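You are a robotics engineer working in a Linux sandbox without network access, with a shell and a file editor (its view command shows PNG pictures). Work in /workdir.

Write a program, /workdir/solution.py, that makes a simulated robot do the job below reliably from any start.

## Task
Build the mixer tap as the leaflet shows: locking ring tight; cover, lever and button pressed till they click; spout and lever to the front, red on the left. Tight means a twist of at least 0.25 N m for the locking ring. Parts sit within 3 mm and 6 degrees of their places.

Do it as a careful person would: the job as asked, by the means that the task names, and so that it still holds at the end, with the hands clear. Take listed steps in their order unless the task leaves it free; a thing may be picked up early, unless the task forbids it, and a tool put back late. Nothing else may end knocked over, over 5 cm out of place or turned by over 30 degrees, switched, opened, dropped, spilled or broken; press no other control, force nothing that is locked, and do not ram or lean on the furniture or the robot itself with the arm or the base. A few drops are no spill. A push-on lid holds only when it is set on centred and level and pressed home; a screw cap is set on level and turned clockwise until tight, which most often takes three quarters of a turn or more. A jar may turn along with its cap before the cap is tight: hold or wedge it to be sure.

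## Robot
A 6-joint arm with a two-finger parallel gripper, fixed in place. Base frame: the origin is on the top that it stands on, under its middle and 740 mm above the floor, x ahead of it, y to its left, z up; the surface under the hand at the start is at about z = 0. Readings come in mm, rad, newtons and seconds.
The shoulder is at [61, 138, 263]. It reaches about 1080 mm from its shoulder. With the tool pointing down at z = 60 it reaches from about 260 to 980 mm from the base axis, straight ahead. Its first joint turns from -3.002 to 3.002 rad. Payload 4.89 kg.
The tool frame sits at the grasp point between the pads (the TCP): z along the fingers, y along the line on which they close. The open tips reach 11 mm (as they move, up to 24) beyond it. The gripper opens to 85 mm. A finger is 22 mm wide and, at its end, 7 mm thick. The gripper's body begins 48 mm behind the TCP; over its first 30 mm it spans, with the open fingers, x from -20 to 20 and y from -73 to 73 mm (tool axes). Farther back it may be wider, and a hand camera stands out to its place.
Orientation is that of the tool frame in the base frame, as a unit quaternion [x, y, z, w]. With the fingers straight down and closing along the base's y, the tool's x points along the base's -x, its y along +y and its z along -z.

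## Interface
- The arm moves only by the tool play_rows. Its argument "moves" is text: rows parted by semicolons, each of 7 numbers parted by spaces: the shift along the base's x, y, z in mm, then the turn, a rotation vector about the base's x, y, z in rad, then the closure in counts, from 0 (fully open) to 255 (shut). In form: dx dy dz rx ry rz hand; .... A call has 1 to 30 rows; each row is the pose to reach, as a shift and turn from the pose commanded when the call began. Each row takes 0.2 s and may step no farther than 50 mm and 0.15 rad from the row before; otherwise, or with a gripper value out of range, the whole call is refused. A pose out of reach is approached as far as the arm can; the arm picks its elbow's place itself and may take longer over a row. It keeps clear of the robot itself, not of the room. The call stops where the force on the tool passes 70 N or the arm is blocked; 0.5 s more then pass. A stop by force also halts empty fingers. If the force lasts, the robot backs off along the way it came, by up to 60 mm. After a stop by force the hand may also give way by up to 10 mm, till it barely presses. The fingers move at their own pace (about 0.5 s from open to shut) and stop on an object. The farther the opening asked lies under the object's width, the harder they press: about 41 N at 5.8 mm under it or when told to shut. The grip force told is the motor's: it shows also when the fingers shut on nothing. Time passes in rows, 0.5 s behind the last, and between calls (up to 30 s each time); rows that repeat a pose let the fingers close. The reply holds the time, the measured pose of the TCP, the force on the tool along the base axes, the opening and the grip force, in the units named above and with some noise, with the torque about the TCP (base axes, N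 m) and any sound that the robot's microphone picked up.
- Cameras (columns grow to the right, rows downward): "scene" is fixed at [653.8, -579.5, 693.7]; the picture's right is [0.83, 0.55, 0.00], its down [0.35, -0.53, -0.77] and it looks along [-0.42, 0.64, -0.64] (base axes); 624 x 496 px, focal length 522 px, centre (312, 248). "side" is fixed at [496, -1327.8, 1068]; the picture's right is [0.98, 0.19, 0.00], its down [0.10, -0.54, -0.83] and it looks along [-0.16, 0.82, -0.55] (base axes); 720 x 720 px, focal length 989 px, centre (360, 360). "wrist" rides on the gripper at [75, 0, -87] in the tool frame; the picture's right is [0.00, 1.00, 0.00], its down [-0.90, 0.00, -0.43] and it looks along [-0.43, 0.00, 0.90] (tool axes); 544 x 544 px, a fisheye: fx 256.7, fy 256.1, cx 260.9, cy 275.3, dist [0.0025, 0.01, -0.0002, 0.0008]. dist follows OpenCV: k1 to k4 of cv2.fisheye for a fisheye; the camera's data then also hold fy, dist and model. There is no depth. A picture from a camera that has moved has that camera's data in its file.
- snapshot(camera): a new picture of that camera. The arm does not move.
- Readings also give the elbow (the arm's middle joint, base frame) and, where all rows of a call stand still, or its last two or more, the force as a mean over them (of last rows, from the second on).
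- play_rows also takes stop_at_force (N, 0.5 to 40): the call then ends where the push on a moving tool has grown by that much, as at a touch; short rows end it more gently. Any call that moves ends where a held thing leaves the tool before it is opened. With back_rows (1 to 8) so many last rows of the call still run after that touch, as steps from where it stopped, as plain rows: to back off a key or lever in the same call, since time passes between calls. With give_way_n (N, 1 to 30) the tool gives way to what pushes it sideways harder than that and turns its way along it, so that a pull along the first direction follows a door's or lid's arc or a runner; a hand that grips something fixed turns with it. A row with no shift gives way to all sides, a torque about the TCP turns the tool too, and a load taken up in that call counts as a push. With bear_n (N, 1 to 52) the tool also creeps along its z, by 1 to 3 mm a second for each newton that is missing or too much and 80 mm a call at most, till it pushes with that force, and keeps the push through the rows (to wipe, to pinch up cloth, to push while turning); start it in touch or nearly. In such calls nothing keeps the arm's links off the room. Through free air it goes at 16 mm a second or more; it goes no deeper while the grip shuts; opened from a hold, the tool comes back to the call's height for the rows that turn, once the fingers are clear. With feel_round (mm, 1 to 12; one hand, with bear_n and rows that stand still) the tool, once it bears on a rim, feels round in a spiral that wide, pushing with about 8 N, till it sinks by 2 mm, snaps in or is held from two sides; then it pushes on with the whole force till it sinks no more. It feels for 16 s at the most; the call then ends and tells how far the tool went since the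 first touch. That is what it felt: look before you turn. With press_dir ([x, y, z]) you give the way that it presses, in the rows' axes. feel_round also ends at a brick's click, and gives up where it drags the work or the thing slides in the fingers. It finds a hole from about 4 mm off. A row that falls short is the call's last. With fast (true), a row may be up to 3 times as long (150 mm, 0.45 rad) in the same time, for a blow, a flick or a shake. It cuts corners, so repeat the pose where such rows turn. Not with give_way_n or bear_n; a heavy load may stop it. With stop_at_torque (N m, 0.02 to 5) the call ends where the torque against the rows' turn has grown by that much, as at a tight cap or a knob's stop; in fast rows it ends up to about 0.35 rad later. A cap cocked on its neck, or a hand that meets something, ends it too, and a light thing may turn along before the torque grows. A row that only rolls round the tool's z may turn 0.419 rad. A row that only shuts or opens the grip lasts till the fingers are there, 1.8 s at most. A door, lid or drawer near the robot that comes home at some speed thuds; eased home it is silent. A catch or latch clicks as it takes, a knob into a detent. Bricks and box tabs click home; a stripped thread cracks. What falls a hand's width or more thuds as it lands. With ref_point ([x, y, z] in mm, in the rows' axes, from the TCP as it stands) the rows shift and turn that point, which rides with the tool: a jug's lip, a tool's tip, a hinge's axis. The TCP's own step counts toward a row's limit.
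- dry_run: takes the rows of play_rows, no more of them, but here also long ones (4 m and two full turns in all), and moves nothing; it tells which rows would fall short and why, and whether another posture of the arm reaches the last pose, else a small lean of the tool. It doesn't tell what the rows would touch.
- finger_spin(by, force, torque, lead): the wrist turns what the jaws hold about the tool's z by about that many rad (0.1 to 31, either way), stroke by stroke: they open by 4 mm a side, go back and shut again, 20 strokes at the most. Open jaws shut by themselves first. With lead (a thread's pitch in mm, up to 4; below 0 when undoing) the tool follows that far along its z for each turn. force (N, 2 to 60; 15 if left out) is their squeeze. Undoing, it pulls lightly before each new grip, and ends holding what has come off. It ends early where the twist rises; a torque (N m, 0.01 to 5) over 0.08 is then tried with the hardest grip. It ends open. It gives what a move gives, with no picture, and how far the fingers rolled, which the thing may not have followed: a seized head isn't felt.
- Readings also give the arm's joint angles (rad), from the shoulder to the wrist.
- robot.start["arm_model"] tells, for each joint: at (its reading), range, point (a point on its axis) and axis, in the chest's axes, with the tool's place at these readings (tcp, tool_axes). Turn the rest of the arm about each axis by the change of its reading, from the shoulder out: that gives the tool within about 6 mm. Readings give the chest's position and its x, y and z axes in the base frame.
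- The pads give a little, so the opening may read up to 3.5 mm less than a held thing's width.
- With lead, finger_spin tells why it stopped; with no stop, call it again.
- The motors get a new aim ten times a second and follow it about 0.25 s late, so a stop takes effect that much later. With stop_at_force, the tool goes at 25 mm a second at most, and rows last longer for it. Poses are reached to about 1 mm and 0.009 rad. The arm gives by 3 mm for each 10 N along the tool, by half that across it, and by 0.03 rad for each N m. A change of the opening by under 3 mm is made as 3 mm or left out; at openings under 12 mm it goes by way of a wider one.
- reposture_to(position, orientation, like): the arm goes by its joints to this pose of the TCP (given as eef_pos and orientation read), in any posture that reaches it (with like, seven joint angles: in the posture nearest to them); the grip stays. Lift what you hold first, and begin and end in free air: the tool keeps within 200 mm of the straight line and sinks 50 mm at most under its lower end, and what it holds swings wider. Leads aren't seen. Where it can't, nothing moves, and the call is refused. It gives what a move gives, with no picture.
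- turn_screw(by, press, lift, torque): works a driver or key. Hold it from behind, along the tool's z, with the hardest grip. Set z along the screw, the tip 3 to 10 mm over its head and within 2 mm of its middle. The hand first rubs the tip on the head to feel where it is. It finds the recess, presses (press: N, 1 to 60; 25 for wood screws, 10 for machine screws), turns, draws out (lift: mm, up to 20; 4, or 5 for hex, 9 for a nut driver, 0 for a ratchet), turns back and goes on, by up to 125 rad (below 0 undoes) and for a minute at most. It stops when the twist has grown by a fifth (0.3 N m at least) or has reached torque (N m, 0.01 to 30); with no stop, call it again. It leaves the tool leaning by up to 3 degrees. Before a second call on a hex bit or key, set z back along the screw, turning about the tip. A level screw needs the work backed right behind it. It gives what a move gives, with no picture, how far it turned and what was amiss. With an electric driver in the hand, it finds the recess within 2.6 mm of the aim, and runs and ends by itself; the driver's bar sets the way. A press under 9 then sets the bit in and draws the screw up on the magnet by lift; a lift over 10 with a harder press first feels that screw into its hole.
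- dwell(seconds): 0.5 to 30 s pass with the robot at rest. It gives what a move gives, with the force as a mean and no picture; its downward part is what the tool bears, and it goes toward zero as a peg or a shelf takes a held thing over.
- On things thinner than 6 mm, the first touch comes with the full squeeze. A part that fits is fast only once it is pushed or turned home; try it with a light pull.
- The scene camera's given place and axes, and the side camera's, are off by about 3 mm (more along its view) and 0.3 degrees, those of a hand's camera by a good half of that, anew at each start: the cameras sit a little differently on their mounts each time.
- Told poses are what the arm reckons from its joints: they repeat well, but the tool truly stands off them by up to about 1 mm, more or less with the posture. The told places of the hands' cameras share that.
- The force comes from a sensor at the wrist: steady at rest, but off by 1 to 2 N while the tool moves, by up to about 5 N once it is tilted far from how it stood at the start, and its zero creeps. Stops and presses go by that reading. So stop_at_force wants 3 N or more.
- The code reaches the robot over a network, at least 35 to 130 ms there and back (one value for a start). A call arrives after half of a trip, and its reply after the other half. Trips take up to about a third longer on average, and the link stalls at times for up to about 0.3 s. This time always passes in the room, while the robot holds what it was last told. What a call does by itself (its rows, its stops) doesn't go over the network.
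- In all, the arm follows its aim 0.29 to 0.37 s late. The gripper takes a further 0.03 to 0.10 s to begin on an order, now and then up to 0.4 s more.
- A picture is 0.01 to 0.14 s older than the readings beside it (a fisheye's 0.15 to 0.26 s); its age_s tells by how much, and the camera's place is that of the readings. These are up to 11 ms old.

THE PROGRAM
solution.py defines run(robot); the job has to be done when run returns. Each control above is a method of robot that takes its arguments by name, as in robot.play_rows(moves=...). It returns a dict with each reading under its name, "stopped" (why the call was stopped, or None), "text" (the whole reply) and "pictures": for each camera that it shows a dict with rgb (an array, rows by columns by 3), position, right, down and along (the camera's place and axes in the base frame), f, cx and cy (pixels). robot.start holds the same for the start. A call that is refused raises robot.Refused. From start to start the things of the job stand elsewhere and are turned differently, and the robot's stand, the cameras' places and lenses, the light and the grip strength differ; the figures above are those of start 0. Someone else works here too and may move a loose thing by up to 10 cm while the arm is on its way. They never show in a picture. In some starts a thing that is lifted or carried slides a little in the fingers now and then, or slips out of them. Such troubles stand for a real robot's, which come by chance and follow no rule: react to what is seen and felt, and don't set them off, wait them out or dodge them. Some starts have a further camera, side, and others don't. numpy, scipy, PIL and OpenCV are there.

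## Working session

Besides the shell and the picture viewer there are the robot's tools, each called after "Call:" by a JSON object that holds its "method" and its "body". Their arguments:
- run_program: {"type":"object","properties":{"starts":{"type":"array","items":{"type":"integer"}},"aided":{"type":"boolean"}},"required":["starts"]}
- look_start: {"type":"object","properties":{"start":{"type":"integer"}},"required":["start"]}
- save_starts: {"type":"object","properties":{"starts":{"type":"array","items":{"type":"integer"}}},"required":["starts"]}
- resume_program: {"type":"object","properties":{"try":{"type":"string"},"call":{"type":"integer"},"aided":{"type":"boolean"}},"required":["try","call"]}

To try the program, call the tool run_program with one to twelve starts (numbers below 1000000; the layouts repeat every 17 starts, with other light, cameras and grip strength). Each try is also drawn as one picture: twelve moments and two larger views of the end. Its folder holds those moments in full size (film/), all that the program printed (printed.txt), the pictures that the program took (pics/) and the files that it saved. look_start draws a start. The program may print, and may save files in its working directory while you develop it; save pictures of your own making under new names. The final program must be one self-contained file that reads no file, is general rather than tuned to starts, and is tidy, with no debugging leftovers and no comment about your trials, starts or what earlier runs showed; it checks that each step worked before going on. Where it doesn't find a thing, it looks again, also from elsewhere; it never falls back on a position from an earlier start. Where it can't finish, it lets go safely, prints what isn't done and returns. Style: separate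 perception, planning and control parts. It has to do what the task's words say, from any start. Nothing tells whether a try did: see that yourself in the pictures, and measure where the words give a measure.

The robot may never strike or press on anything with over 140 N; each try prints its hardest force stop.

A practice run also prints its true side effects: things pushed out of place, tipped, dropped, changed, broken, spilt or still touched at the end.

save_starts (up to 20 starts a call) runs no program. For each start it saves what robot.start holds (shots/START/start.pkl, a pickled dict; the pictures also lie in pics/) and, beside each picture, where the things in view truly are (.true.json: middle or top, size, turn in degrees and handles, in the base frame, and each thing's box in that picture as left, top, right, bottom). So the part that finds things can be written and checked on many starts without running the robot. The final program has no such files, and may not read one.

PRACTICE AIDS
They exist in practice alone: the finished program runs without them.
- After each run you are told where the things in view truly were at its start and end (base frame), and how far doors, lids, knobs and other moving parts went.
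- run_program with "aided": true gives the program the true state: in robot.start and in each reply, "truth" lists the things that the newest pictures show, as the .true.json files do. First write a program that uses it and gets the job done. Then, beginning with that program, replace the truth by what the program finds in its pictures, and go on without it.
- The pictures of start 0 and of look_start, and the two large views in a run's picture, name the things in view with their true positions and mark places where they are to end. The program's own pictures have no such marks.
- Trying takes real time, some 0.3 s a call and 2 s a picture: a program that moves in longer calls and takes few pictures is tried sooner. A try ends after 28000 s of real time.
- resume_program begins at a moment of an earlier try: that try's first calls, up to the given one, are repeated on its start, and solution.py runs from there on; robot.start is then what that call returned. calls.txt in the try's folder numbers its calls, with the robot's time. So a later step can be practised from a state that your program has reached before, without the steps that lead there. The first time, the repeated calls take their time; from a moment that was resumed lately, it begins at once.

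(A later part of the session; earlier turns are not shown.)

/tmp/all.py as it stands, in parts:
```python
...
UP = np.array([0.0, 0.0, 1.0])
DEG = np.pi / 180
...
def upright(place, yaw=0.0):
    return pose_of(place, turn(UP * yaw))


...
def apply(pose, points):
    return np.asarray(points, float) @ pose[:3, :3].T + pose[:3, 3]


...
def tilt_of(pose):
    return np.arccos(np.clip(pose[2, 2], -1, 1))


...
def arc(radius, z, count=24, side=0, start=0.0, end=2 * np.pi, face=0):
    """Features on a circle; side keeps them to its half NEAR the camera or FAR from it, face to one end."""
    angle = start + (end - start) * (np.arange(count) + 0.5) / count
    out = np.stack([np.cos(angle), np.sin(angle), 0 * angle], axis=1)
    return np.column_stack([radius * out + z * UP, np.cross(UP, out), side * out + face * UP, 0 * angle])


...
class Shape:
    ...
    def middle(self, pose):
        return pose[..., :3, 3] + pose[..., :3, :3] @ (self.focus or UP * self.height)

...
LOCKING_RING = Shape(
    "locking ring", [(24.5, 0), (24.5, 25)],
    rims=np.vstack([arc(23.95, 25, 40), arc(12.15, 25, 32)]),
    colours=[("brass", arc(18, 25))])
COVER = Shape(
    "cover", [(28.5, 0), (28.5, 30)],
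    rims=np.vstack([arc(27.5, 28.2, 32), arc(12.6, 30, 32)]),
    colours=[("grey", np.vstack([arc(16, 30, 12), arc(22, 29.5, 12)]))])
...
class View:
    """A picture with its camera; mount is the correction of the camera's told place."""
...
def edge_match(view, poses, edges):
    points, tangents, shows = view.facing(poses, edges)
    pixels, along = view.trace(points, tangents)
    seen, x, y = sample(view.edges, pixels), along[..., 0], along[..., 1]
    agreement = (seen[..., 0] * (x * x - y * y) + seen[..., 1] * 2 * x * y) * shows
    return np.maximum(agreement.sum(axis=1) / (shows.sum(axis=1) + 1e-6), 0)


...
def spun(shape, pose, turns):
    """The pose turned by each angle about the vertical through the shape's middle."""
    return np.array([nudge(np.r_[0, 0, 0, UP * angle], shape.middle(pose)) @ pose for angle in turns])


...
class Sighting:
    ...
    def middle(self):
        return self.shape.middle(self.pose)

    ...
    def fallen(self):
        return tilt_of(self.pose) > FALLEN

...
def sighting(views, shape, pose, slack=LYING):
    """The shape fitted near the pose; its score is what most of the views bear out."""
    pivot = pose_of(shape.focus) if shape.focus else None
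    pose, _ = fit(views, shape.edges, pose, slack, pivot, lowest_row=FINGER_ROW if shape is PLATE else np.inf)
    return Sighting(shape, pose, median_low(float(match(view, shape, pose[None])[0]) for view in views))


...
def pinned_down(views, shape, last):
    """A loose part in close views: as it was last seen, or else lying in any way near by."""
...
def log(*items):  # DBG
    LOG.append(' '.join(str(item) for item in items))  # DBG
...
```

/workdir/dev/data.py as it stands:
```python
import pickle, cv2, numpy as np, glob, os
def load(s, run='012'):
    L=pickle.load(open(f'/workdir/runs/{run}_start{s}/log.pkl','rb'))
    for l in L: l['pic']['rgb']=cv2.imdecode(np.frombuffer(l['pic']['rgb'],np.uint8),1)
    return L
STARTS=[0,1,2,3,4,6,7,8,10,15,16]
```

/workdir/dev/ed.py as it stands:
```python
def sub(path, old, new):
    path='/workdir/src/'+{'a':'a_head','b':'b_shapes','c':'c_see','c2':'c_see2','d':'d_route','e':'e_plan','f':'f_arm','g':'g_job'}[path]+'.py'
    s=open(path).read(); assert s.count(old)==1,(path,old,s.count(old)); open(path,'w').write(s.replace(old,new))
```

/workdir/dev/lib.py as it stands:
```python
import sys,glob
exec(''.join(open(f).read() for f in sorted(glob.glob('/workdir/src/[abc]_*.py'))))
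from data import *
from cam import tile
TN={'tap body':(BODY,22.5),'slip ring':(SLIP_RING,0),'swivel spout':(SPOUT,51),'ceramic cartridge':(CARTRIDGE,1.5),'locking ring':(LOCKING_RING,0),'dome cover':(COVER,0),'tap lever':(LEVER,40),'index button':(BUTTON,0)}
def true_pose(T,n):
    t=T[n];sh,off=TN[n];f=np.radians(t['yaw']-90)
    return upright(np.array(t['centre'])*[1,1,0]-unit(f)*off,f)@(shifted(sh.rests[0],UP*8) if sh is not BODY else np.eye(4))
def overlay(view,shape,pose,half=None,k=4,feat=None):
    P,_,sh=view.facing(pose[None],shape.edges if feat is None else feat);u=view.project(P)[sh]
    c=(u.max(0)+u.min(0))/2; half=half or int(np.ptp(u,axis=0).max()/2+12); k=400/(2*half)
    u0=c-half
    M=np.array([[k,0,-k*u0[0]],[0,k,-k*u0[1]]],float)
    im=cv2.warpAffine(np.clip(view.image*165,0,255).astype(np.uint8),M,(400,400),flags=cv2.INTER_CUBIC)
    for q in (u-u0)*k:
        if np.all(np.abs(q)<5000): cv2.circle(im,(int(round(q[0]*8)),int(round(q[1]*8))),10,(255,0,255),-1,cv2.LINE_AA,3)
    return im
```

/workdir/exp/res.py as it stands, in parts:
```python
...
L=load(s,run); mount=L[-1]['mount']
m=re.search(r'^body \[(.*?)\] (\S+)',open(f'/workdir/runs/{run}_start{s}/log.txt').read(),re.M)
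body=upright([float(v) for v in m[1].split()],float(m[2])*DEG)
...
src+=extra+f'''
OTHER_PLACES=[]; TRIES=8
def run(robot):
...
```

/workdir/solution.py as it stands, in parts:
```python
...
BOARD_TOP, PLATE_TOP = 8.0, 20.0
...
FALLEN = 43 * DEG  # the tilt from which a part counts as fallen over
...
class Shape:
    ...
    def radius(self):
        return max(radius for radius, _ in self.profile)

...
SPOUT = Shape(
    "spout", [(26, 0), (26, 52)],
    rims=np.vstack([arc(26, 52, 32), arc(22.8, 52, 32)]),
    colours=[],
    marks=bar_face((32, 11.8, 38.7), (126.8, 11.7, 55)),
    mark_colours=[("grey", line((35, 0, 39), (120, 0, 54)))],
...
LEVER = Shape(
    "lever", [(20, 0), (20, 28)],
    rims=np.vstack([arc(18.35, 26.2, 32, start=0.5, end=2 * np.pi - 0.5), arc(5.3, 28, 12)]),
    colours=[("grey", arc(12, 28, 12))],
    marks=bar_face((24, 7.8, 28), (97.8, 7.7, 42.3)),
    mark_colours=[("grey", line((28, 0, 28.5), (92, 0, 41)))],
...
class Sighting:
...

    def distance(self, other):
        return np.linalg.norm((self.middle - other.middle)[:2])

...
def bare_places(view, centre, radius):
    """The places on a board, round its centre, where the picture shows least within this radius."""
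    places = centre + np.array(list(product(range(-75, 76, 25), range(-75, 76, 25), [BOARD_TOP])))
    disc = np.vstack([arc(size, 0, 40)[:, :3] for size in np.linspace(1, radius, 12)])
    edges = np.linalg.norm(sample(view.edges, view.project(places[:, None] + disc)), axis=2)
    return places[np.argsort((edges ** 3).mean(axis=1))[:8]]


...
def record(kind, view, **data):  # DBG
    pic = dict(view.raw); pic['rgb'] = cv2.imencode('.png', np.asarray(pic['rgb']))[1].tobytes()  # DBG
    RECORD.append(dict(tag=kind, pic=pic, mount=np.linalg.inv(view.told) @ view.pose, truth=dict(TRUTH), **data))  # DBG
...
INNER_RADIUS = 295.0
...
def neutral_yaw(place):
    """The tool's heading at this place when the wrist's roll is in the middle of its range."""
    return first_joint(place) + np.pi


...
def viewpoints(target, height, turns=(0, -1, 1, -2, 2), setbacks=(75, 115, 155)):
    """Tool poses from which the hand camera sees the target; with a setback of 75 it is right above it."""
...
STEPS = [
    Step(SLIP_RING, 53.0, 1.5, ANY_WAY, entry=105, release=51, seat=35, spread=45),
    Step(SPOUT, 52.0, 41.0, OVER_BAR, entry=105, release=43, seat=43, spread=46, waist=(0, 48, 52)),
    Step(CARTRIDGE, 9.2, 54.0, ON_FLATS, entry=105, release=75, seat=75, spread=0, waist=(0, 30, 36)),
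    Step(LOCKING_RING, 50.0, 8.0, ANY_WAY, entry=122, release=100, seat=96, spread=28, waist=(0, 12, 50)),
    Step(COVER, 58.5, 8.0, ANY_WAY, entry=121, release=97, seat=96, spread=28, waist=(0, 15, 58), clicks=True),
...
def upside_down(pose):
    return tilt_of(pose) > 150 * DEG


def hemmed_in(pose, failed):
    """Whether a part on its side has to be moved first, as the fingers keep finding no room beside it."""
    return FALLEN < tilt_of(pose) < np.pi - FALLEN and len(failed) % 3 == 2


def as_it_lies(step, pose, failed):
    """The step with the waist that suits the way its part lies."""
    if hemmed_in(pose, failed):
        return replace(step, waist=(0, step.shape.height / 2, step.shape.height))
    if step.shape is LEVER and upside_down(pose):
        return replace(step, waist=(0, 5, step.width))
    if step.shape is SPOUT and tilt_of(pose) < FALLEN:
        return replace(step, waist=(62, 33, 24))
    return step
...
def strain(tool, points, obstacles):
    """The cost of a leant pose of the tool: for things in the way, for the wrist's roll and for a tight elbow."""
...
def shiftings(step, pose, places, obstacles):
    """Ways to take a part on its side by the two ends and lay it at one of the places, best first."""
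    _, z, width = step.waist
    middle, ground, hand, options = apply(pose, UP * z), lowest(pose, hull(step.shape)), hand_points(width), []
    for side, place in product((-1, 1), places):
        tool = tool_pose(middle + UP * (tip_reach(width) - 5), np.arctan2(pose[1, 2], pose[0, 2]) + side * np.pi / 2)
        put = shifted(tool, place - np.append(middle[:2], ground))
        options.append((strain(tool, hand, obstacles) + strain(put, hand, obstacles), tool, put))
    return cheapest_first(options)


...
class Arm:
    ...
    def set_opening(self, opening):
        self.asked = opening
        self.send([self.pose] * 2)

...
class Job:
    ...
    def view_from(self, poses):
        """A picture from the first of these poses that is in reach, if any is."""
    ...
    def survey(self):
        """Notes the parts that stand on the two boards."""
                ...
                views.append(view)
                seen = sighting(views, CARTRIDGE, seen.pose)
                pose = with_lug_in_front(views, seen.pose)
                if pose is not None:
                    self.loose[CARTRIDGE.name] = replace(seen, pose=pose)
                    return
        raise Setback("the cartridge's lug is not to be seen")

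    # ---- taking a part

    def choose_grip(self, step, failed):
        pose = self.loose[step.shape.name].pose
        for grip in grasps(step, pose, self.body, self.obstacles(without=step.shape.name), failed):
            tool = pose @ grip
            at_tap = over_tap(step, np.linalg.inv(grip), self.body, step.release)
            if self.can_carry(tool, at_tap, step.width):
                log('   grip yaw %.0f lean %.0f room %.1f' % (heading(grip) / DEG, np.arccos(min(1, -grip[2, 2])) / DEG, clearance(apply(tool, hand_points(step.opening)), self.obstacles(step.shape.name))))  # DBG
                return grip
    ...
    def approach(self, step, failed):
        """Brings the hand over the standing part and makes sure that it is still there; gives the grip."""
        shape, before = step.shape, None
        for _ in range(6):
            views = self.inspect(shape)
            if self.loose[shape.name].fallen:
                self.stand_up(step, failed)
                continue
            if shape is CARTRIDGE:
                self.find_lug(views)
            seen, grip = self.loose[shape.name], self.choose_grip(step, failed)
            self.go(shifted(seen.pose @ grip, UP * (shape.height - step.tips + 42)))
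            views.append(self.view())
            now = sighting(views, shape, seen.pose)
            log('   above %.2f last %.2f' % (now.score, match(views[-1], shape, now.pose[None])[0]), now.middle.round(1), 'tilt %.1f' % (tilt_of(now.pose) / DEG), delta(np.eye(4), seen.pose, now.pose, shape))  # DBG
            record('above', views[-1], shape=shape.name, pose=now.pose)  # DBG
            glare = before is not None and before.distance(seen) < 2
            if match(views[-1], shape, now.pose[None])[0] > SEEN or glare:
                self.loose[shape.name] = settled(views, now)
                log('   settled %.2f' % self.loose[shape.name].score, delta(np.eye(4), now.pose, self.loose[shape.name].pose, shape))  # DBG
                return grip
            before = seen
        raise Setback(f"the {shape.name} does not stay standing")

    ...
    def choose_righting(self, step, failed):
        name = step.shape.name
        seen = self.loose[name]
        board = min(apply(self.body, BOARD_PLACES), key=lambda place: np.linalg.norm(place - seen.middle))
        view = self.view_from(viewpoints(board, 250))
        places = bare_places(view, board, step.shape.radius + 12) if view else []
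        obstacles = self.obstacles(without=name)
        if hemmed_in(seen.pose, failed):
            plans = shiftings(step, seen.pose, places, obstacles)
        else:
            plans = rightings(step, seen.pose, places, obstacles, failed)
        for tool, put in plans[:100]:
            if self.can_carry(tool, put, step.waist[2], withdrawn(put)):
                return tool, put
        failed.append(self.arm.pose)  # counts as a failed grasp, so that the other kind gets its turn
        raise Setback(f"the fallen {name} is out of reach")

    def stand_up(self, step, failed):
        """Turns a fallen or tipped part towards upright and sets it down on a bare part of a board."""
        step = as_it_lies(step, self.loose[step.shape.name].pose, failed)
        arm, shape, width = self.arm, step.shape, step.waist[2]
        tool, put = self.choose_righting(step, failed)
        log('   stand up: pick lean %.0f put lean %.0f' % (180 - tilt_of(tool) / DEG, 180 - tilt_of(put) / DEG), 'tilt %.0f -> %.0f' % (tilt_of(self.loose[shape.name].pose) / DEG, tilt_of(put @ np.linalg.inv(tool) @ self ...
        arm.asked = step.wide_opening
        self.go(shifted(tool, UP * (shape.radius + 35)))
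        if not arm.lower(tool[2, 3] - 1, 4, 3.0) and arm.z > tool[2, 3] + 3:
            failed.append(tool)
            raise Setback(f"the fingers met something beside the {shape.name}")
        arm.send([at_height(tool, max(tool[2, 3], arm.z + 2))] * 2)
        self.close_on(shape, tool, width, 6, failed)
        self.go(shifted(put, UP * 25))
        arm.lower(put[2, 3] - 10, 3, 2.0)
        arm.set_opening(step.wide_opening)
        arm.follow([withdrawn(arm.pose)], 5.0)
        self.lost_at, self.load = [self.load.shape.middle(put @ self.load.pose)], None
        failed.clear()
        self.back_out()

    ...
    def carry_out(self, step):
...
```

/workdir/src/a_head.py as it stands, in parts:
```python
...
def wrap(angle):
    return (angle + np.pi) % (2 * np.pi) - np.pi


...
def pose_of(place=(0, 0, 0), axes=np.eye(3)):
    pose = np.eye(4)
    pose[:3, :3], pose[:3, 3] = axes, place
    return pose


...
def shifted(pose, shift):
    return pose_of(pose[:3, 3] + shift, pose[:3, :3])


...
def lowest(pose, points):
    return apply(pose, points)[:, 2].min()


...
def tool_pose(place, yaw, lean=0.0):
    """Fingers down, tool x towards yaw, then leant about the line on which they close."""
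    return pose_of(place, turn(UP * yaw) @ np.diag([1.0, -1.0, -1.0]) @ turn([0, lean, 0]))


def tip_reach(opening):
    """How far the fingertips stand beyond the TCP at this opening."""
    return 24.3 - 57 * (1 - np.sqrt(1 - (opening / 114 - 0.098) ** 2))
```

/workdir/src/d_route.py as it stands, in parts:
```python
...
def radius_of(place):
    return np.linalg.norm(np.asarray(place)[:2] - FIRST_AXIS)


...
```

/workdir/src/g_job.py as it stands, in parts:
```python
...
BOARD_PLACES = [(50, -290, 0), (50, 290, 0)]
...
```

View /tmp/a.png

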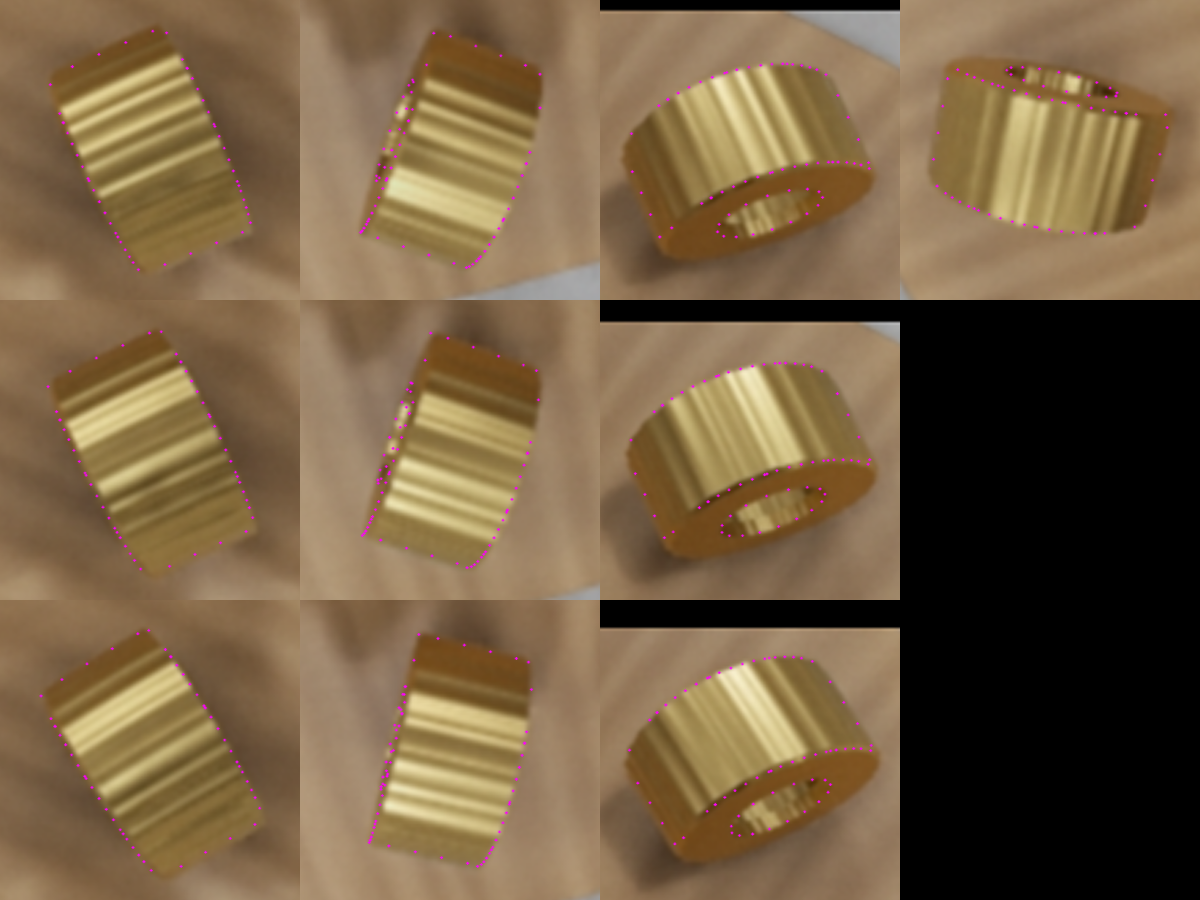

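```bash
cd /workdir; cat src/b_shapes.py; cat src/c_see.py
```

```text
# ------------------------------------------------------------------ the shapes of the things
# A thing's own frame has its origin on its axis, at its underside; x points to its front.
# A feature is a row of ten numbers: place, tangent, the side from which it shows (or zeros),
# and how far it lies beside that place as seen from the camera (for a cylinder's outline).

NEAR, FAR = 1, -1
BOARD_TOP, PLATE_TOP = 8.0, 20.0
GROUNDS = (BOARD_TOP, 0.0, PLATE_TOP)
FALLEN = 43 * DEG  # the tilt from which a part counts as fallen over


def arc(radius, z, count=24, side=0, start=0.0, end=2 * np.pi, face=0):
    """Features on a circle; side keeps them to its half NEAR the camera or FAR from it, face to one end."""
    angle = start + (end - start) * (np.arange(count) + 0.5) / count
    out = np.stack([np.cos(angle), np.sin(angle), 0 * angle], axis=1)
    return np.column_stack([radius * out + z * UP, np.cross(UP, out), side * out + face * UP, 0 * angle])


def line(start, end, count=12, side=(0, 0, 0), beside=0.0):
    start, along = np.array(start, float), np.subtract(end, start)
    points = start + (np.arange(count)[:, None] + 0.5) / count * along
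    return np.hstack([points, np.tile([*along / np.linalg.norm(along), *side, beside], (count, 1))])


def outline(corners, count):
    return np.vstack([line(a, b, count) for a, b in zip(corners, corners[1:] + corners[:1])])


def square(half, z, count):
    return outline([(half, half, z), (-half, half, z), (-half, -half, z), (half, -half, z)], count)


def bar_face(root, tip):
    """The edges of the top or underside of a bar along x; root and tip are (x, half width, z)."""
    mirror = np.array([1, -1, 1])
    return np.vstack([line(root, tip, 20), line(root * mirror, tip * mirror, 20), line(tip, tip * mirror, 4)])


def bar_sides(half_width, *lines):
    """Lines, each from one (x, z) to another, on both side faces of a bar."""
    return np.vstack([line((x0, side * half_width, z0), (x1, side * half_width, z1), 16, (0, side, 0))
                      for (x0, z0), (x1, z1) in lines for side in (-1, 1)])


def drum(radius, bottom, top, count=8):
    """A cylinder seen from the side."""
    return np.vstack([arc(radius, z, 24, NEAR) for z in (bottom, top)]
                     + [line(UP * bottom, UP * top, count, beside=side * radius) for side in (-1, 1)])


def crest(radius, *heights):
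    """The upper side of a cylinder that lies: lower down, metal mirrors the ground and is lost against it."""
    return np.vstack([arc(radius, z, 16, NEAR, np.pi - 0.8, np.pi + 0.8) for z in heights])


def resting(z, pitch=0.0, roll=0.0):
    """A way to lie: the origin's height over the ground, and the turns to the front and side in degrees."""
    return pose_of(UP * z, turn([0, pitch * DEG, 0]) @ turn([roll * DEG, 0, 0]))


@dataclass(eq=False)
class Shape:
    """A thing and how it looks: its rims and colours, and the marks that show its heading."""
    name: str
    profile: list               # corners (radius, z) of the round part
    rims: np.ndarray
    colours: list
    marks: np.ndarray = None
    mark_colours: list = ()
    rests: list = (resting(0),)
    bar_tip: tuple = None       # x, half width, z
    focus: tuple = None         # the middle of what shows, if that isn't the top
    in_hand: "Shape" = None     # how it looks in the hand, if the fingers hide its top
    on_post: "Shape" = None     # how it looks on the tap, if the post hides much of it
    fallen: list = field(default_factory=list)  # how it looks on its side or upside down

    @property
    def radius(self):
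        return max(radius for radius, _ in self.profile)

    @property
    def height(self):
        return self.profile[-1][1]

    @property
    def looks(self):
        return [self, *self.fallen]

    @property
    def keyed(self):
        return self.marks is not None

    @property
    def edges(self):
        return np.vstack([self.rims, self.marks]) if self.keyed else self.rims

    def middle(self, pose):
        return pose[..., :3, 3] + pose[..., :3, :3] @ (self.focus or UP * self.height)

    def other_look(self, focus, rests, rims, colours, marks=None):
        return replace(self, focus=focus, rests=rests, rims=np.vstack(rims), colours=colours,
                       marks=marks, mark_colours=(), fallen=[])


def hull(shape):
    """Points on the outside of a part."""
    features = [arc(radius, z, 16) for radius, z in shape.profile]
    if shape.bar_tip:
        length, half_width, z = shape.bar_tip
        features += [line((shape.radius, y, 0.6 * z), (length + 5, y, z), 9) for y in (-half_width, half_width)]
    return np.vstack(features)[:, :3]


def leans(shape):
    """Ways in which a part may lean on something and still look much as it does at rest."""
    angles = [angle for angle in (18, 36, 52, 70, 110) if abs(angle * DEG - tilt_of(shape.rests[0])) < 40 * DEG]
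    turns = product((6, 24), angles + [-angle for angle in angles]) if shape.bar_tip else product(angles, [0])
    poses = [resting(0, pitch, roll) for pitch, roll in turns]
    return [shifted(pose, -UP * lowest(pose, hull(shape))) for pose in poses]


PLATE_CORNERS = [(100, 75, PLATE_TOP), (-55, 75, PLATE_TOP), (-55, -75, PLATE_TOP), (100, -75, PLATE_TOP)]
PLATE = Shape(
    "base plate", [(0, PLATE_TOP)],
    rims=outline(PLATE_CORNERS, 30),
    colours=[("dark", outline([np.multiply(corner, (0.92, 0.92, 1)) for corner in PLATE_CORNERS], 5))])
BODY = Shape(
    "tap body", [(20.4, 105)],
    rims=arc(20.4, 105, 24, start=0.3, end=2 * np.pi - 0.3),
    colours=[("brass", arc(15, 100, 12))],
    marks=PLATE.rims,
    mark_colours=PLATE.colours)
SLIP_RING = Shape(
    "slip ring", [(26.2, 0), (26.2, 8)],
    rims=np.vstack([arc(26.2, 8, 32, FAR), arc(25.8, 0, 32, NEAR), arc(21.8, 8, 32, NEAR), arc(22.2, 0, 32, FAR)]),
    colours=[("white", arc(24, 8))],
    rests=[resting(7), resting(0)])
SPOUT = Shape(
    "spout", [(26, 0), (26, 52)],
    rims=np.vstack([arc(26, 52, 32), arc(22.8, 52, 32)]),
    colours=[],
    marks=bar_face((32, 11.8, 38.7), (126.8, 11.7, 55)),
    mark_colours=[("grey", line((35, 0, 39), (120, 0, 54)))],
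    rests=[resting(1.3, 3), resting(10, 23), resting(46, 36)],  # round its peg, off it, on top of it
    bar_tip=(127, 12, 55))
CARTRIDGE = Shape(
    "cartridge", [(17.5, 0), (17.5, 42.4), (6, 72)],
    rims=np.vstack([arc(17.55, 42.4, 32), arc(11.85, 51, side=FAR), arc(11.7, 42.4, side=NEAR)]),
    colours=[("blue", arc(9.5, 51, 12)), ("white", np.vstack([arc(16, 42.4, 12), arc(2, 72, 4)]))],
    marks=square(4.42, 72, 5))
LUG = np.vstack([line((19, -2, z), (19, 2, z), 3) for z in (24, 27, 30)])
LOCKING_RING = Shape(
    "locking ring", [(24.5, 0), (24.5, 25)],
    rims=np.vstack([arc(23.95, 25, 40), arc(12.15, 25, 32)]),
    colours=[("brass", arc(18, 25))])
COVER = Shape(
    "cover", [(28.5, 0), (28.5, 30)],
    rims=np.vstack([arc(27.5, 28.2, 32), arc(12.6, 30, 32)]),
    colours=[("grey", np.vstack([arc(16, 30, 12), arc(22, 29.5, 12)]))])
LEVER = Shape(
    "lever", [(20, 0), (20, 28)],
    rims=np.vstack([arc(18.35, 26.2, 32, start=0.5, end=2 * np.pi - 0.5), arc(5.3, 28, 12)]),
    colours=[("grey", arc(12, 28, 12))],
    marks=bar_face((24, 7.8, 28), (97.8, 7.7, 42.3)),
    mark_colours=[("grey", line((28, 0, 28.5), (92, 0, 41)))],
    rests=[resting(0), resting(8, 24)],
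    bar_tip=(98, 8, 43))
BUTTON = Shape(
    "button", [(4.3, 0), (9, 6.3), (9, 15)],
    rims=np.vstack([arc(7.35, 15, 32), arc(9.05, 14.65, side=FAR)]),
    colours=[("painted", arc(4.5, 15, 12))],
    marks=line((-6.5, 0, 15), (6.5, 0, 15)),
    mark_colours=[("red", arc(4.5, 15, 6, start=-2.7, end=-0.4)), ("blue", arc(4.5, 15, 6, start=0.4, end=2.7))])

SLIP_RING.on_post = SLIP_RING.other_look(
    None, [], [arc(25.8, 0, 48, NEAR), arc(21.8, 8, 48, NEAR)], [("white", arc(24, 8, 32, NEAR))])
CARTRIDGE.in_hand = CARTRIDGE.other_look(
    (0, 0, 36), [],
    [arc(radius, z, 48, NEAR) for radius, z in ((16.75, 0), (17.4, 10.5), (17.55, 42.4), (11.7, 42.4))],
    [("blue", np.vstack([arc(17, 5, 24, NEAR), arc(11.7, 46, 24, NEAR)])), ("grey", arc(17.5, 36, 24, NEAR))])
SPOUT.fallen = [
    SPOUT.other_look(
        (50, 0, 33), [resting(26, 6.3, 90), resting(26, 6.3, -90)],
        [bar_sides(12, ((25, 37.5), (127, 55)), ((25, 16), (127, 45)))],
        [("grey", bar_sides(12, ((30, 28), (122, 49))))], drum(26, 0, 52, 4))]
CARTRIDGE.fallen = [CARTRIDGE.other_look(
    (0, 0, 32), [resting(17.5, 90)],
    [drum(17.5, 10.5, 42.4), drum(17, 0, 10.5, 3), drum(11.7, 42.4, 51, 3)],
    CARTRIDGE.in_hand.colours)]
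LOCKING_RING.fallen = [
    LOCKING_RING.other_look(
        (0, 0, 12.5), [resting(24.5, 90)],
        [crest(24.5, 0, 25), drum(24.5, 0, 25)[::2], arc(12.15, 25, 16, face=1), arc(21.5, 0, 16, face=-1)],
        [("brass", crest(24.5, 5, 20))]),
    LOCKING_RING.other_look(
        (0, 0, 0), [resting(25, 180)], [arc(24.2, 0, 40), arc(21.5, 0, 32)], [("brass", arc(23, 0))])]
COVER.fallen = [
    COVER.other_look(
        (0, 0, 14), [resting(28.5, 90)],
        [crest(28.5, 0, 27.5), drum(28.5, 0, 27.5)[::3], arc(12.6, 30, 16, face=1)],
        [("grey", crest(28.5, 5, 22)), ("gleam", crest(28.5, 14)[4:12])]),
    COVER.other_look(
        (0, 0, 0), [resting(30, 180)], [arc(28.5, 0, 40), arc(26, 0, 32)], [("grey", arc(27.3, 0))])]
LEVER.fallen = [
    LEVER.other_look(
        (40, 0, 24), [resting(20, 6.9, 90), resting(20, 6.9, -90)],
        [bar_sides(8, ((20, 27.6), (99, 43.2)), ((20, 17.1), (99, 38.2)))],
        [("grey", bar_sides(8, ((24, 23.3), (95, 39.5))))], drum(20, 0, 27, 4)),
    LEVER.other_look(
        (0, 0, 0), [resting(30.1, 187.4)], [arc(20, 0, 32), square(4.6, 0, 3)],
        [("grey", arc(13, 0, 12))], bar_face((28, 7.8, 19.2), (99, 7.7, 38.2)))]
BUTTON.fallen = [
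    BUTTON.other_look(
        (0, 0, 9), [resting(3.5, 53), resting(6.7, 73), resting(9, 90)],
        [drum(9, 6.3, 14.7, 5), drum(4.3, 0, 3, 3)[:24], arc(7.35, 15, face=1)],
        [("white", arc(9, 11, 24, NEAR)), ("painted", arc(4.5, 15, 12, face=1))]),
    BUTTON.other_look(
        (0, 0, 7), [resting(15, 180)], [arc(9, 7, 32), arc(4.3, 0, 12)],
        [("white", arc(7, 7, 12)), ("white", arc(1.5, 0, 6))])]


# ------------------------------------------------------------------ perception: pictures

def ramp(value, low, high):
    return np.clip((value - low) / (high - low), 0, 1)


def balanced(rgb):
    """The picture scaled so that the worktop, the commonest light grey in it, reads 1."""
    image = rgb.astype(np.float32)
    pixels = image[::3, ::3].reshape(-1, 3)
    value = pixels.max(axis=1)
    light = pixels[value >= 0.6 * np.percentile(value, 90)]
    tint = np.ptp(light, axis=1) / (light.max(axis=1) + 1)
    grey = light[tint <= max(0.2, np.percentile(tint, 15) + 0.07)]
    return image / np.maximum(np.median(grey, axis=0), 1)


def colour_maps(image):
    red, green, blue = np.moveaxis(image, 2, 0)
    value = image.max(axis=2) + 0.05
    grey = ramp(np.ptp(image, axis=2) / value, 0.36, 0.16)
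    maps = {
        "grey": grey,
        "white": grey * ramp(value, 0.65, 0.95),
        "dark": grey * ramp(value, 0.95, 0.8),
        "brass": np.maximum(ramp((2 * green - red - blue) / value, 0.06, 0.16), 0.8 * ramp(value, 1.3, 1.45)),
        "blue": ramp((blue - red) / value, 0.03, 0.15),
        "red": ramp(np.minimum(red - green, red + blue - 2 * green) / value, 0.06, 0.2),
        "gleam": ramp(cv2.dilate(value, np.ones((25, 25))), 1.15, 1.4),
    }
    maps["painted"] = np.maximum(maps["red"], maps["blue"])
    return maps


def edge_map(image):
    """Per pixel, the direction of the edge there as a doubled angle; its length tells how clear it is."""
    dx, dy = (cv2.Sobel(image, cv2.CV_32F, *order) / 8 for order in ((1, 0), (0, 1)))
    xx, yy, xy = (cv2.GaussianBlur((a * b).sum(axis=2), (0, 0), 0.6) for a, b in ((dx, dx), (dy, dy), (dx, dy)))
    faint = 0.015 + 0.045 * image.max(axis=2)
    return np.dstack([yy - xx, -2 * xy]) / (xx + yy + faint ** 2)[..., None]


def sample(image, pixels, how=cv2.INTER_LINEAR):
    """The image's values at a table of (column, row) places."""
    pixels = np.asarray(pixels, np.float32)
    return np.concatenate([cv2.remap(image, pixels[k:k + 30000], None, how) for k in range(0, len(pixels), 30000)])


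class View:
    """A picture with its camera; mount is the correction of the camera's told place."""

    def __init__(self, picture, mount=np.eye(4)):
        axes = np.array([picture["right"], picture["down"], picture["along"]], float).T
        self.told = pose_of(picture["position"], Rotation.from_matrix(axes).as_matrix())
        self.pose = self.told @ mount
        self.raw = picture  # DBG
        self.focal = np.array([picture["f"], picture.get("fy", picture["f"])], np.float32)
        self.centre = np.array([picture["cx"], picture["cy"]], np.float32)
        self.fisheye = [float(k) for k in picture["dist"]] if picture.get("model") == "fisheye" else None
        self.image = cv2.GaussianBlur(balanced(np.asarray(picture["rgb"])), (0, 0), 0.6)
        self.colours = colour_maps(self.image)
        self.edges = edge_map(self.image)

    def project(self, points, camera=None):
        camera = (self.pose if camera is None else camera).astype(points.dtype)
        local = (points - camera[:3, 3]) @ camera[:3, :3]
        if self.fisheye is None:
            scale = 1 / np.maximum(local[..., 2], 1)
        else:
            off_axis = np.hypot(local[..., 0], local[..., 1]) + 1e-6
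            angle = np.arctan2(off_axis, local[..., 2])
            scale = angle * np.polyval(np.array(self.fisheye[::-1] + [1], points.dtype), angle * angle) / off_axis
        return local[..., :2] * scale[..., None] * self.focal + self.centre

    def facing(self, poses, features):
        """Places and tangents of a shape's features for each of a stack of poses, and whether they show."""
        poses, features = np.asarray(poses, np.float32), features.astype(np.float32)
        axes = poses[:, :3, :3].transpose(0, 2, 1)
        points, tangents = features[:, :3] @ axes + poses[:, None, :3, 3], features[:, 3:6] @ axes
        sight = self.pose[:3, 3].astype(np.float32) - points
        round_ = np.flatnonzero(features[:, 9])
        across = np.cross(tangents[:, round_], sight[:, round_])
        points[:, round_] += across * (features[round_, 9] / np.linalg.norm(across, axis=2))[..., None]
        return points, tangents, np.einsum("...i,...i", sight, features[:, 6:9] @ axes) >= 0

    def trace(self, points, tangents):
        """Where edge points lie in the picture, and which way the edge runs there."""
        pixels = self.project(points)
        along = self.project(points + tangents / 2) - pixels
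        return pixels, along / (np.hypot(along[..., 0], along[..., 1])[..., None] + 1e-9)

    def colour_at(self, name, poses, patch):
        """For each pose, how much of the patch has this colour; a patch that doesn't show counts as all."""
        points, _, shows = self.facing(poses, patch)
        seen = sample(self.colours[name], self.project(points)) * shows
        return (seen.sum(axis=1) + 1e-6) / (shows.sum(axis=1) + 1e-6)

    def pixel_size(self, place):
        return np.linalg.norm(place - self.pose[:3, 3]) / self.focal[0]


# ------------------------------------------------------------------ perception: finding shapes

def edge_match(view, poses, edges):
    points, tangents, shows = view.facing(poses, edges)
    pixels, along = view.trace(points, tangents)
    seen, x, y = sample(view.edges, pixels), along[..., 0], along[..., 1]
    agreement = (seen[..., 0] * (x * x - y * y) + seen[..., 1] * 2 * x * y) * shows
    return np.maximum(agreement.sum(axis=1) / (shows.sum(axis=1) + 1e-6), 0)


def colour_match(view, poses, colours):
    match = np.ones(len(poses))
    for name, patch in colours:
        match *= 0.1 + 0.9 * view.colour_at(name, poses, patch)
    return match ** (1 / max(len(colours), 1))


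def rim_match(view, shape, poses):
    return edge_match(view, poses, shape.rims) * colour_match(view, poses, shape.colours)


def match(view, shape, poses):
    """From 0 to 1, how well the picture shows the shape at each pose."""
    score = rim_match(view, shape, poses)
    if shape.keyed:
        score = np.sqrt(score * edge_match(view, poses, shape.marks) * colour_match(view, poses, shape.mark_colours))
    return score


def spun(shape, pose, turns):
    """The pose turned by each angle about the vertical through the shape's middle."""
    return np.array([nudge(np.r_[0, 0, 0, UP * angle], shape.middle(pose)) @ pose for angle in turns])


def rolled(pose, turns):
    """The pose turned by each angle about its own axis."""
    return pose @ np.array([upright((0, 0, 0), angle) for angle in turns])


def best_turn(view, shape, pose):
    poses = spun(shape, pose, np.arange(0, 360, 2) * DEG)
    return poses[match(view, shape, poses).argmax()]


def candidates(view, shape, guess, span, turns=(0.0,), count=12):
    """The likeliest poses that lie as the guess does, within span of it; best first."""
    step = 2 * view.pixel_size(shape.middle(guess))
    offsets = np.arange(-span, span + step, step)
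    shifts = np.stack(np.meshgrid(offsets, offsets, [0.0]), axis=-1).reshape(-1, 3)
    poses, scores = np.tile(guess, (len(shifts), 1, 1)), np.zeros(len(shifts))
    for turned in spun(shape, guess, turns):
        trials = np.tile(turned.astype(np.float32), (len(shifts), 1, 1))
        trials[:, :3, 3] += shifts
        showing = shape.rims[view.facing([turned], shape.rims)[2][0]]
        rough = edge_match(view, trials, showing[::len(showing) // 14 + 1])
        likely = np.argsort(-rough)[:len(rough) // 25 + 50]
        score = rim_match(view, shape, trials[likely])
        better = likely[score > scores[likely]]
        poses[better], scores[likely] = trials[better], np.maximum(score, scores[likely])
    peaks = np.flatnonzero(scores == maximum_filter(scores.reshape(len(offsets), -1), 5).ravel())
    poses = poses[peaks[np.argsort(-scores[peaks])[:count]]]
    if shape.keyed:
        poses = np.array([best_turn(view, shape, pose) for pose in poses])
    return poses[np.argsort(-match(view, shape, poses))]
```

```bash
cd /workdir/dev; cat > /tmp/r2.py <<'EOF'
from lib import *
import glob,os,re,pickle
HOLES={'locking ring':arc(12.15,25,32,face=1),'cover':arc(12.6,30,32,face=1)}
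SH={'locking ring':LOCKING_RING,'cover':COVER}
dirs=sorted(glob.glob('/workdir/runs/*_start*'))
n=0
for d in dirs:
    if not os.path.exists(d+'/log.txt') or not os.path.exists(d+'/log.pkl'): continue
    txt=open(d+'/log.txt').read()
    if not re.search(r'spot (locking ring|cover) .* tilt (8|9)\d\.',txt): continue
    run,s=os.path.basename(d).split('_start')
    try: L=load(int(s),run)
    except Exception as e: print(d,e); continue
    S=[r for r in L if r['tag']=='spot' and r['shape'] in SH and 60*DEG<tilt_of(r['pose'])<120*DEG]
    groups=[]
    for r in S:
        if groups and np.allclose(groups[-1][0]['pose'],r['pose']): groups[-1].append(r)
        else: groups.append([r])
    for g in groups[:7]:
        shape=SH[g[0]['shape']]; look=shape.fallen[0]
        V=[View(r['pic'],r['mount']) for r in g]
        if len(V)<2: continue
        s0=pinned_down(V,shape,Sighting(look,g[0]['pose'],.5))
        if abs(s0.pose[2,2])>.5 or s0.score<.3: continue
        out=[]
        for p in spun(look,s0.pose,(0,np.pi)):
            f=sighting(V,look,p)
            row=[]
            for v in V:
                sight=v.pose[:3,3]-apply(f.pose,UP*shape.height); sl=sight@f.pose[:3,2]/np.linalg.norm(sight)
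                if sl>0.05: row.append('%.2f:%.2f'%(sl,edge_match(v,f.pose[None],HOLES[shape.name])[0]))
            out.append('%.2f '%f.score+' '.join(row))
        print(run,s,shape.name,s0.middle.round(),s0.pose[:3,2].round(1),'|',out[0],'|',out[1])
EOF
python3 - < /tmp/r2.py
```

```text
026 33 locking ring [ 225. -196.   32.] [ 1.  0. -0.] | 0.52  | 0.45 0.14:0.19
030 33 locking ring [ 225. -194.   31.] [ 1. -0.  0.] | 0.54  | 0.44 0.13:0.04
061 128 locking ring [330. 270.  33.] [-0.8  0.6 -0. ] | 0.43  | 0.44 0.08:0.36 0.32:0.31 0.15:0.46
061 128 locking ring [330. 261.  33.] [-0.8  0.7 -0. ] | 0.52  | 0.47 0.07:0.42 0.31:0.43
061 128 locking ring [331. 258.  32.] [-0.8  0.6 -0. ] | 0.48  | 0.48 0.30:0.30
061 128 locking ring [222. 193.  31.] [-0.9  0.5  0. ] | 0.40  | 0.38 0.51:0.05 0.16:0.00
061 128 locking ring [222. 192.  32.] [-0.9  0.5 -0. ] | 0.44  | 0.41 0.53:0.00 0.18:0.00
061 128 locking ring [223. 192.  32.] [-0.9  0.4 -0. ] | 0.48  | 0.43 0.47:0.00
061 128 locking ring [222. 193.  32.] [-0.9  0.5 -0. ] | 0.42  | 0.45 0.53:0.00 0.18:0.00
```

```bash
cd /workdir/dev; cat > /tmp/r3.py <<'EOF'
from lib import *
import glob,re
out=set()
for f in sorted(glob.glob('/workdir/runs/06[01]_start*/log.txt')):
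    m=re.search(r'^body \[(.*?)\] (\S+)',open(f).read(),re.M)
    body=upright([float(v) for v in m[1].split()],float(m[2])*DEG)
    s=int(re.search(r'start(\d+)',f)[1])
    B=apply(body,BOARD_PLACES)
    print(s,s%17,body[:2,3].round(),m[2],[round(radius_of(b)) for b in B],[sum(radius_of(b+np.array([x,y,0]))>310 for x in range(-75,76,25) for y in range(-75,76,25)) for b in B])
EOF
python3 - < /tmp/r3.py; grep -n "bare_places" ../src/*.py; awk '$0 ~ /18[0-9]\.[0-9]/' ../runs/061_start128/calls.txt | head -8; grep -n "t1[78][0-9] \|t19[0-9] " ../runs/061_start128/log.txt | cut -c1-170
```

```text
../src/c_see2.py:173:def bare_places(view, centre, radius):
../src/g_job.py:305:        places = bare_places(view, board, step.shape.radius + 12) if view else []
135 180.7 s play_rows
136 182.8 s play_rows
137 184.9 s play_rows
138 186.2 s play_rows
139 189.5 s play_rows
140 189.5 s snapshot
142:      t172 [388.5 303.   95.4] F[-0.1  1.6  0.3] w85.2 
146:      t173 [388.4 303.3  65.5] F[-0.3  0.9  0.7] w63.1 
147:      t176 [388.5 303.1  35.2] F[0.1 0.6 0.2] w63.1 
148:      t177 [388.5 303.1  37.4] F[ 0.2  0.9 -0.4] w63.1 
149:      t179 [388.5 303.   37.4] F[0.4 1.6 0.1] w49.9 
150:      t180 [388.5 303.   37.5] F[-0.1  1.6  0.4] w49.9 
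151:      t181 [388.3 302.9  39. ] F[ 0.5  1.7 -0.8] w49.9 
152:      t183 [388.1 302.8  83.5] F[ 0.3  1.3 -1.1] w49.9 
153:      t185 [363.2 429.4 189.6] F[ 0.   0.8 -0.2] w39.6 stopped in row 8: the held thing left the tool; the commanded pose is now the measured one
155:      t186 [363.1 429.6 189.6] F[-0.1  0.5 -0.1] w51.6 
157:      t190 [352.4 480.9 216.6] F[0.2 0.9 0.5] w85.2 
160:      t193 [352.5 480.9 217. ] F[0.3 1.1 0. ] w85.2 
161:      t196 [352.5 480.9 216.8] F[-0.1  0.9 -0.8] w85.2 Traceback (most recent call last):
  File "<stdin>", line 8, in <module>
NameError: name 'BOARD_PLACES' is not defined
```

```bash
cd /workdir/dev; sed -i 's/^out=set()/BOARD_PLACES = [(50, -290, 0), (50, 290, 0)]/' /tmp/r3.py; python3 - < /tmp/r3.py | sort -k2 -n | awk '!s[$2]++'
```

```text
Traceback (most recent call last):
  File "<stdin>", line 9, in <module>
NameError: name 'radius_of' is not defined
```

```bash
cd /workdir/dev; sed -i '1a radius_of=lambda p: np.hypot(p[0]-60,p[1])' /tmp/r3.py; python3 - < /tmp/r3.py | sort -k2 -n | awk '!s[$2]++'
```

```text
119 0 [334. 165.] -135.1 [336, 450] [np.int64(34), np.int64(49)]
120 1 [ 352. -120.] 179.9 [296, 476] [np.int64(22), np.int64(49)]
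121 2 [352.  81.] 179.9 [443, 320] [np.int64(49), np.int64(30)]
122 3 [299. 200.] -135.0 [369, 411] [np.int64(42), np.int64(49)]
123 4 [334. 166.] -134.9 [337, 451] [np.int64(35), np.int64(49)]
124 5 [353. -19.] -179.9 [364, 394] [np.int64(43), np.int64(46)]
108 6 [ 480. -353.] 90.1 [772, 330] [np.int64(49), np.int64(32)]
109 7 [352.  80.] -180.0 [442, 321] [np.int64(49), np.int64(30)]
110 8 [ 480. -353.] 90.0 [772, 330] [np.int64(49), np.int64(32)]
111 9 [353. 480.] -180.0 [808, 309] [np.int64(49), np.int64(26)]
112 10 [352.  80.] -179.9 [442, 321] [np.int64(49), np.int64(30)]
113 11 [352. -21.] -180.0 [362, 394] [np.int64(42), np.int64(46)]
114 12 [ 353. -120.] 179.8 [297, 476] [np.int64(23), np.int64(49)]
115 13 [335. 165.] -135.2 [338, 450] [np.int64(35), np.int64(49)]
116 14 [ 480. -354.] 90.0 [772, 330] [np.int64(49), np.int64(32)]
117 15 [352. 179.] -179.9 [527, 267] [np.int64(49), np.int64(13)]
118 16 [354.  80.] 179.9 [443, 322] [np.int64(49), np.int64(30)]
```

```bash
cd /workdir/dev; cat > /tmp/e.py <<'EOF'
from ed import sub
sub('b','''    in_hand: "Shape" = None     # how it looks in the hand''','''    hole: np.ndarray = None     # the rim of the hole in its top, if nothing else tells its ends apart
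    in_hand: "Shape" = None     # how it looks in the hand''')
sub('b','''    colours=[("brass", arc(18, 25))])''','''    colours=[("brass", arc(18, 25))],
    hole=arc(12.15, 25, 32))''')
sub('b','''    colours=[("grey", np.vstack([arc(16, 30, 12), arc(22, 29.5, 12)]))])''','''    colours=[("grey", np.vstack([arc(16, 30, 12), arc(22, 29.5, 12)]))],
    hole=arc(12.6, 30, 32))''')
sub('c2','''    def distance(self, other):''','''    @property
    def on_its_side(self):
        return FALLEN < tilt_of(self.pose) < np.pi - FALLEN

    def distance(self, other):''')
sub('c2','''def bare_places(view, centre, radius):
    """The places on a board, round its centre, where the picture shows least within this radius."""
    places = centre + np.array(list(product(range(-75, 76, 25), range(-75, 76, 25), [BOARD_TOP])))
''','''def right_way_round(views, seen):
    """The sighting of a part on its side with its top where its hole is; the last view has to face one end."""
    sight = views[-1].pose[:3, 3] - seen.middle
    poses = sorted(spun(seen.shape, seen.pose, (0, np.pi)), key=lambda pose: pose[:3, 2] @ sight)
    away, facing = (sighting(views, seen.shape, pose) for pose in poses)
    log('   hole %.2f' % edge_match(views[-1], facing.pose[None], seen.shape.hole)[0], 'slant %.2f' % (facing.pose[:3, 2] @ sight / np.linalg.norm(sight)), 'was facing', seen.pose[:3, 2] @ sight > 0)  # DBG
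    return facing if edge_match(views[-1], facing.pose[None], seen.shape.hole)[0] > 0.17 else away


def bare_places(view, places, radius):
    """Those of the places where the picture shows least within this radius."""
''')
sub('c2','''    return places[np.argsort((edges ** 3).mean(axis=1))[:8]]''','''    return places[np.argsort((edges ** 3).mean(axis=1))[:len(places) // 7 + 1]]''')
sub('e','''def hemmed_in(pose, failed):
    """Whether a part on its side has to be moved first, as the fingers keep finding no room beside it."""
    return FALLEN < tilt_of(pose) < np.pi - FALLEN and len(failed) % 3 == 2


def as_it_lies(step, pose, failed):
    """The step with the waist that suits the way its part lies."""
    if hemmed_in(pose, failed):
        return replace(step, waist=(0, step.shape.height / 2, step.shape.height))
    if step.shape is LEVER and upside_down(pose):
        return replace(step, waist=(0, 5, step.width))
    if step.shape is SPOUT and tilt_of(pose) < FALLEN:
''','''def places_on(board):
    """Places round a board's middle that leave the arm room to lean the hand."""
    places = board + np.array(list(product(range(-75, 76, 25), range(-75, 76, 25), [BOARD_TOP])))
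    return places[[radius_of(place) > INNER_RADIUS for place in places]]


def hemmed_in(seen, failed):
    """Whether a part on its side has to be moved first, as the fingers keep finding no room beside it."""
    return seen.on_its_side and len(failed) % 3 == 2


def as_it_lies(step, seen, failed):
    """The step with the waist that suits the way its part lies."""
    if hemmed_in(seen, failed):
        return replace(step, waist=(0, step.shape.height / 2, step.shape.height))
    if step.shape is LEVER and upside_down(seen.pose):
        return replace(step, waist=(0, 5, step.width))
    if step.shape is SPOUT and not seen.fallen:
''')
sub('e','''    for side, place in product((-1, 1), places):
        tool = tool_pose(middle + UP * (tip_reach(width) - 5), np.arctan2(pose[1, 2], pose[0, 2]) + side * np.pi / 2)
        put = shifted(tool, place - np.append(middle[:2], ground))
        options.append((strain(tool, hand, obstacles) + strain(put, hand, obstacles), tool, put))
''','''    for side, lean, place in product((-1, 1), (0, 0.3, -0.3, 0.6, -0.6), places):
        tool = tool_pose(middle, np.arctan2(pose[1, 2], pose[0, 2]) + side * np.pi / 2, lean)
        tool = tool @ pose_of(UP * (5 - tip_reach(width)))
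        put = shifted(tool, place - np.append(middle[:2], ground))
        if lowest(tool, hand) > ground + 1:
            options.append((12 * abs(lean) + strain(tool, hand, obstacles) + strain(put, hand, obstacles), tool, put))
''')
sub('g','''        places = bare_places(view, board, step.shape.radius + 12) if view else []''','''        places = bare_places(view, places_on(board), step.shape.radius + 12) if view else []''')
sub('g','if hemmed_in(seen.pose, failed):','if hemmed_in(seen, failed):')
sub('g','as_it_lies(step, self.loose[step.shape.name].pose, failed)','as_it_lies(step, self.loose[step.shape.name], failed)')
sub('g','''    # ---- taking a part
''','''    def find_top(self, shape, views):
        """Looks at an end of a part on its side, to tell which way round it lies."""
        seen = self.loose[shape.name]
        along = np.arctan2(seen.pose[1, 2], seen.pose[0, 2]) - neutral_yaw(seen.middle)
        turns = sorted([wrap(along), wrap(along + np.pi)], key=abs)
        view = self.view_from(viewpoints(seen.middle, seen.middle[2] + 60, turns, (0, 150)))
        if view:
            record('spot', view, shape=shape.name, pose=seen.pose)  # DBG
            self.loose[shape.name] = right_way_round(views + [view], seen)

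    # ---- taking a part
''')
sub('g','''            if self.loose[shape.name].fallen:
                self.stand_up''','''            if self.loose[shape.name].on_its_side and shape.hole is not None:
                self.find_top(shape, views)
            if self.loose[shape.name].fallen:
                self.stand_up''')
EOF
python3 - < /tmp/e.py; cd ..; cat src/a_head.py | sed -n 1,90p; cat > exp/lost4.py <<'EOF'
def work(job):
    step=[step for step in STEPS if step not in job.built][0]
    here=job.arm.pose[:3,3].copy()
    job.arm.set_opening(85)
    job.survey()
    job.loose.pop(step.shape.name,None)
    job.lost_at=[np.array(LOST_AT,float)]
    job.carry_out(step)
    print('done')
LOST_AT=(376,366,99)
EOF
python3 exp/res.py 061 128 3 exp/lost4.py; sed -i 's/^OTHER_PLACES=\[\]; TRIES=8/pass/' solution.py; grep -n "fallen locking ring is out" -B12 runs/061_start128/log.txt | grep -v dry | sed -n 14,50p | cut -c1-130
```

```text
"""Builds the mixer tap: slip ring, spout, cartridge, locking ring, cover, lever, button.

The file has four parts: the shapes of the things, perception (pictures to poses),
planning (poses to routes and grasps) and control (the arm, and the job's steps).
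Lengths are in mm, angles in rad. A pose is a 4 x 4 matrix in the base frame.
"""
from dataclasses import dataclass, field, replace
from itertools import product
from statistics import median_low

import cv2
import numpy as np
from scipy.ndimage import maximum_filter
from scipy.spatial.transform import Rotation

UP = np.array([0.0, 0.0, 1.0])
DEG = np.pi / 180


def wrap(angle):
    return (angle + np.pi) % (2 * np.pi) - np.pi


def turn(vector):
    return Rotation.from_rotvec(vector).as_matrix()


def turn_between(start, end):
    """Rotation vector, in base axes, that takes one pose's axes to another's."""
    return Rotation.from_matrix(end[:3, :3] @ start[:3, :3].T).as_rotvec()


def pose_of(place=(0, 0, 0), axes=np.eye(3)):
    pose = np.eye(4)
    pose[:3, :3], pose[:3, 3] = axes, place
    return pose


def upright(place, yaw=0.0):
    return pose_of(place, turn(UP * yaw))


def shifted(pose, shift):
    return pose_of(pose[:3, 3] + shift, pose[:3, :3])


def at_height(pose, z, along=UP):
    return shifted(pose, along * (z - pose[2, 3]) / along[2])


def nudge(change, pivot=(0, 0, 0)):
    """A small motion, three shifts and three turns about the pivot, as a pose."""
    axes = turn(change[3:6])
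    return pose_of(change[:3] + pivot - axes @ pivot, axes)


def apply(pose, points):
    return np.asarray(points, float) @ pose[:3, :3].T + pose[:3, 3]


def lowest(pose, points):
    return apply(pose, points)[:, 2].min()


def heading(pose):
    return np.arctan2(pose[1, 0], pose[0, 0])


def tilt_of(pose):
    return np.arccos(np.clip(pose[2, 2], -1, 1))


def unit(angle):
    return np.array([np.cos(angle), np.sin(angle), 0.0])


def tool_pose(place, yaw, lean=0.0):
    """Fingers down, tool x towards yaw, then leant about the line on which they close."""
    return pose_of(place, turn(UP * yaw) @ np.diag([1.0, -1.0, -1.0]) @ turn([0, lean, 0]))


def tip_reach(opening):
    """How far the fingertips stand beyond the TCP at this opening."""
    return 24.3 - 57 * (1 - np.sqrt(1 - (opening / 114 - 0.098) ** 2))

--
1143:Trying again: the fallen locking ring is out of reach.
--
1262:Trying again: the fallen locking ring is out of reach.
--
1297:Trying again: the fallen locking ring is out of reach.
```

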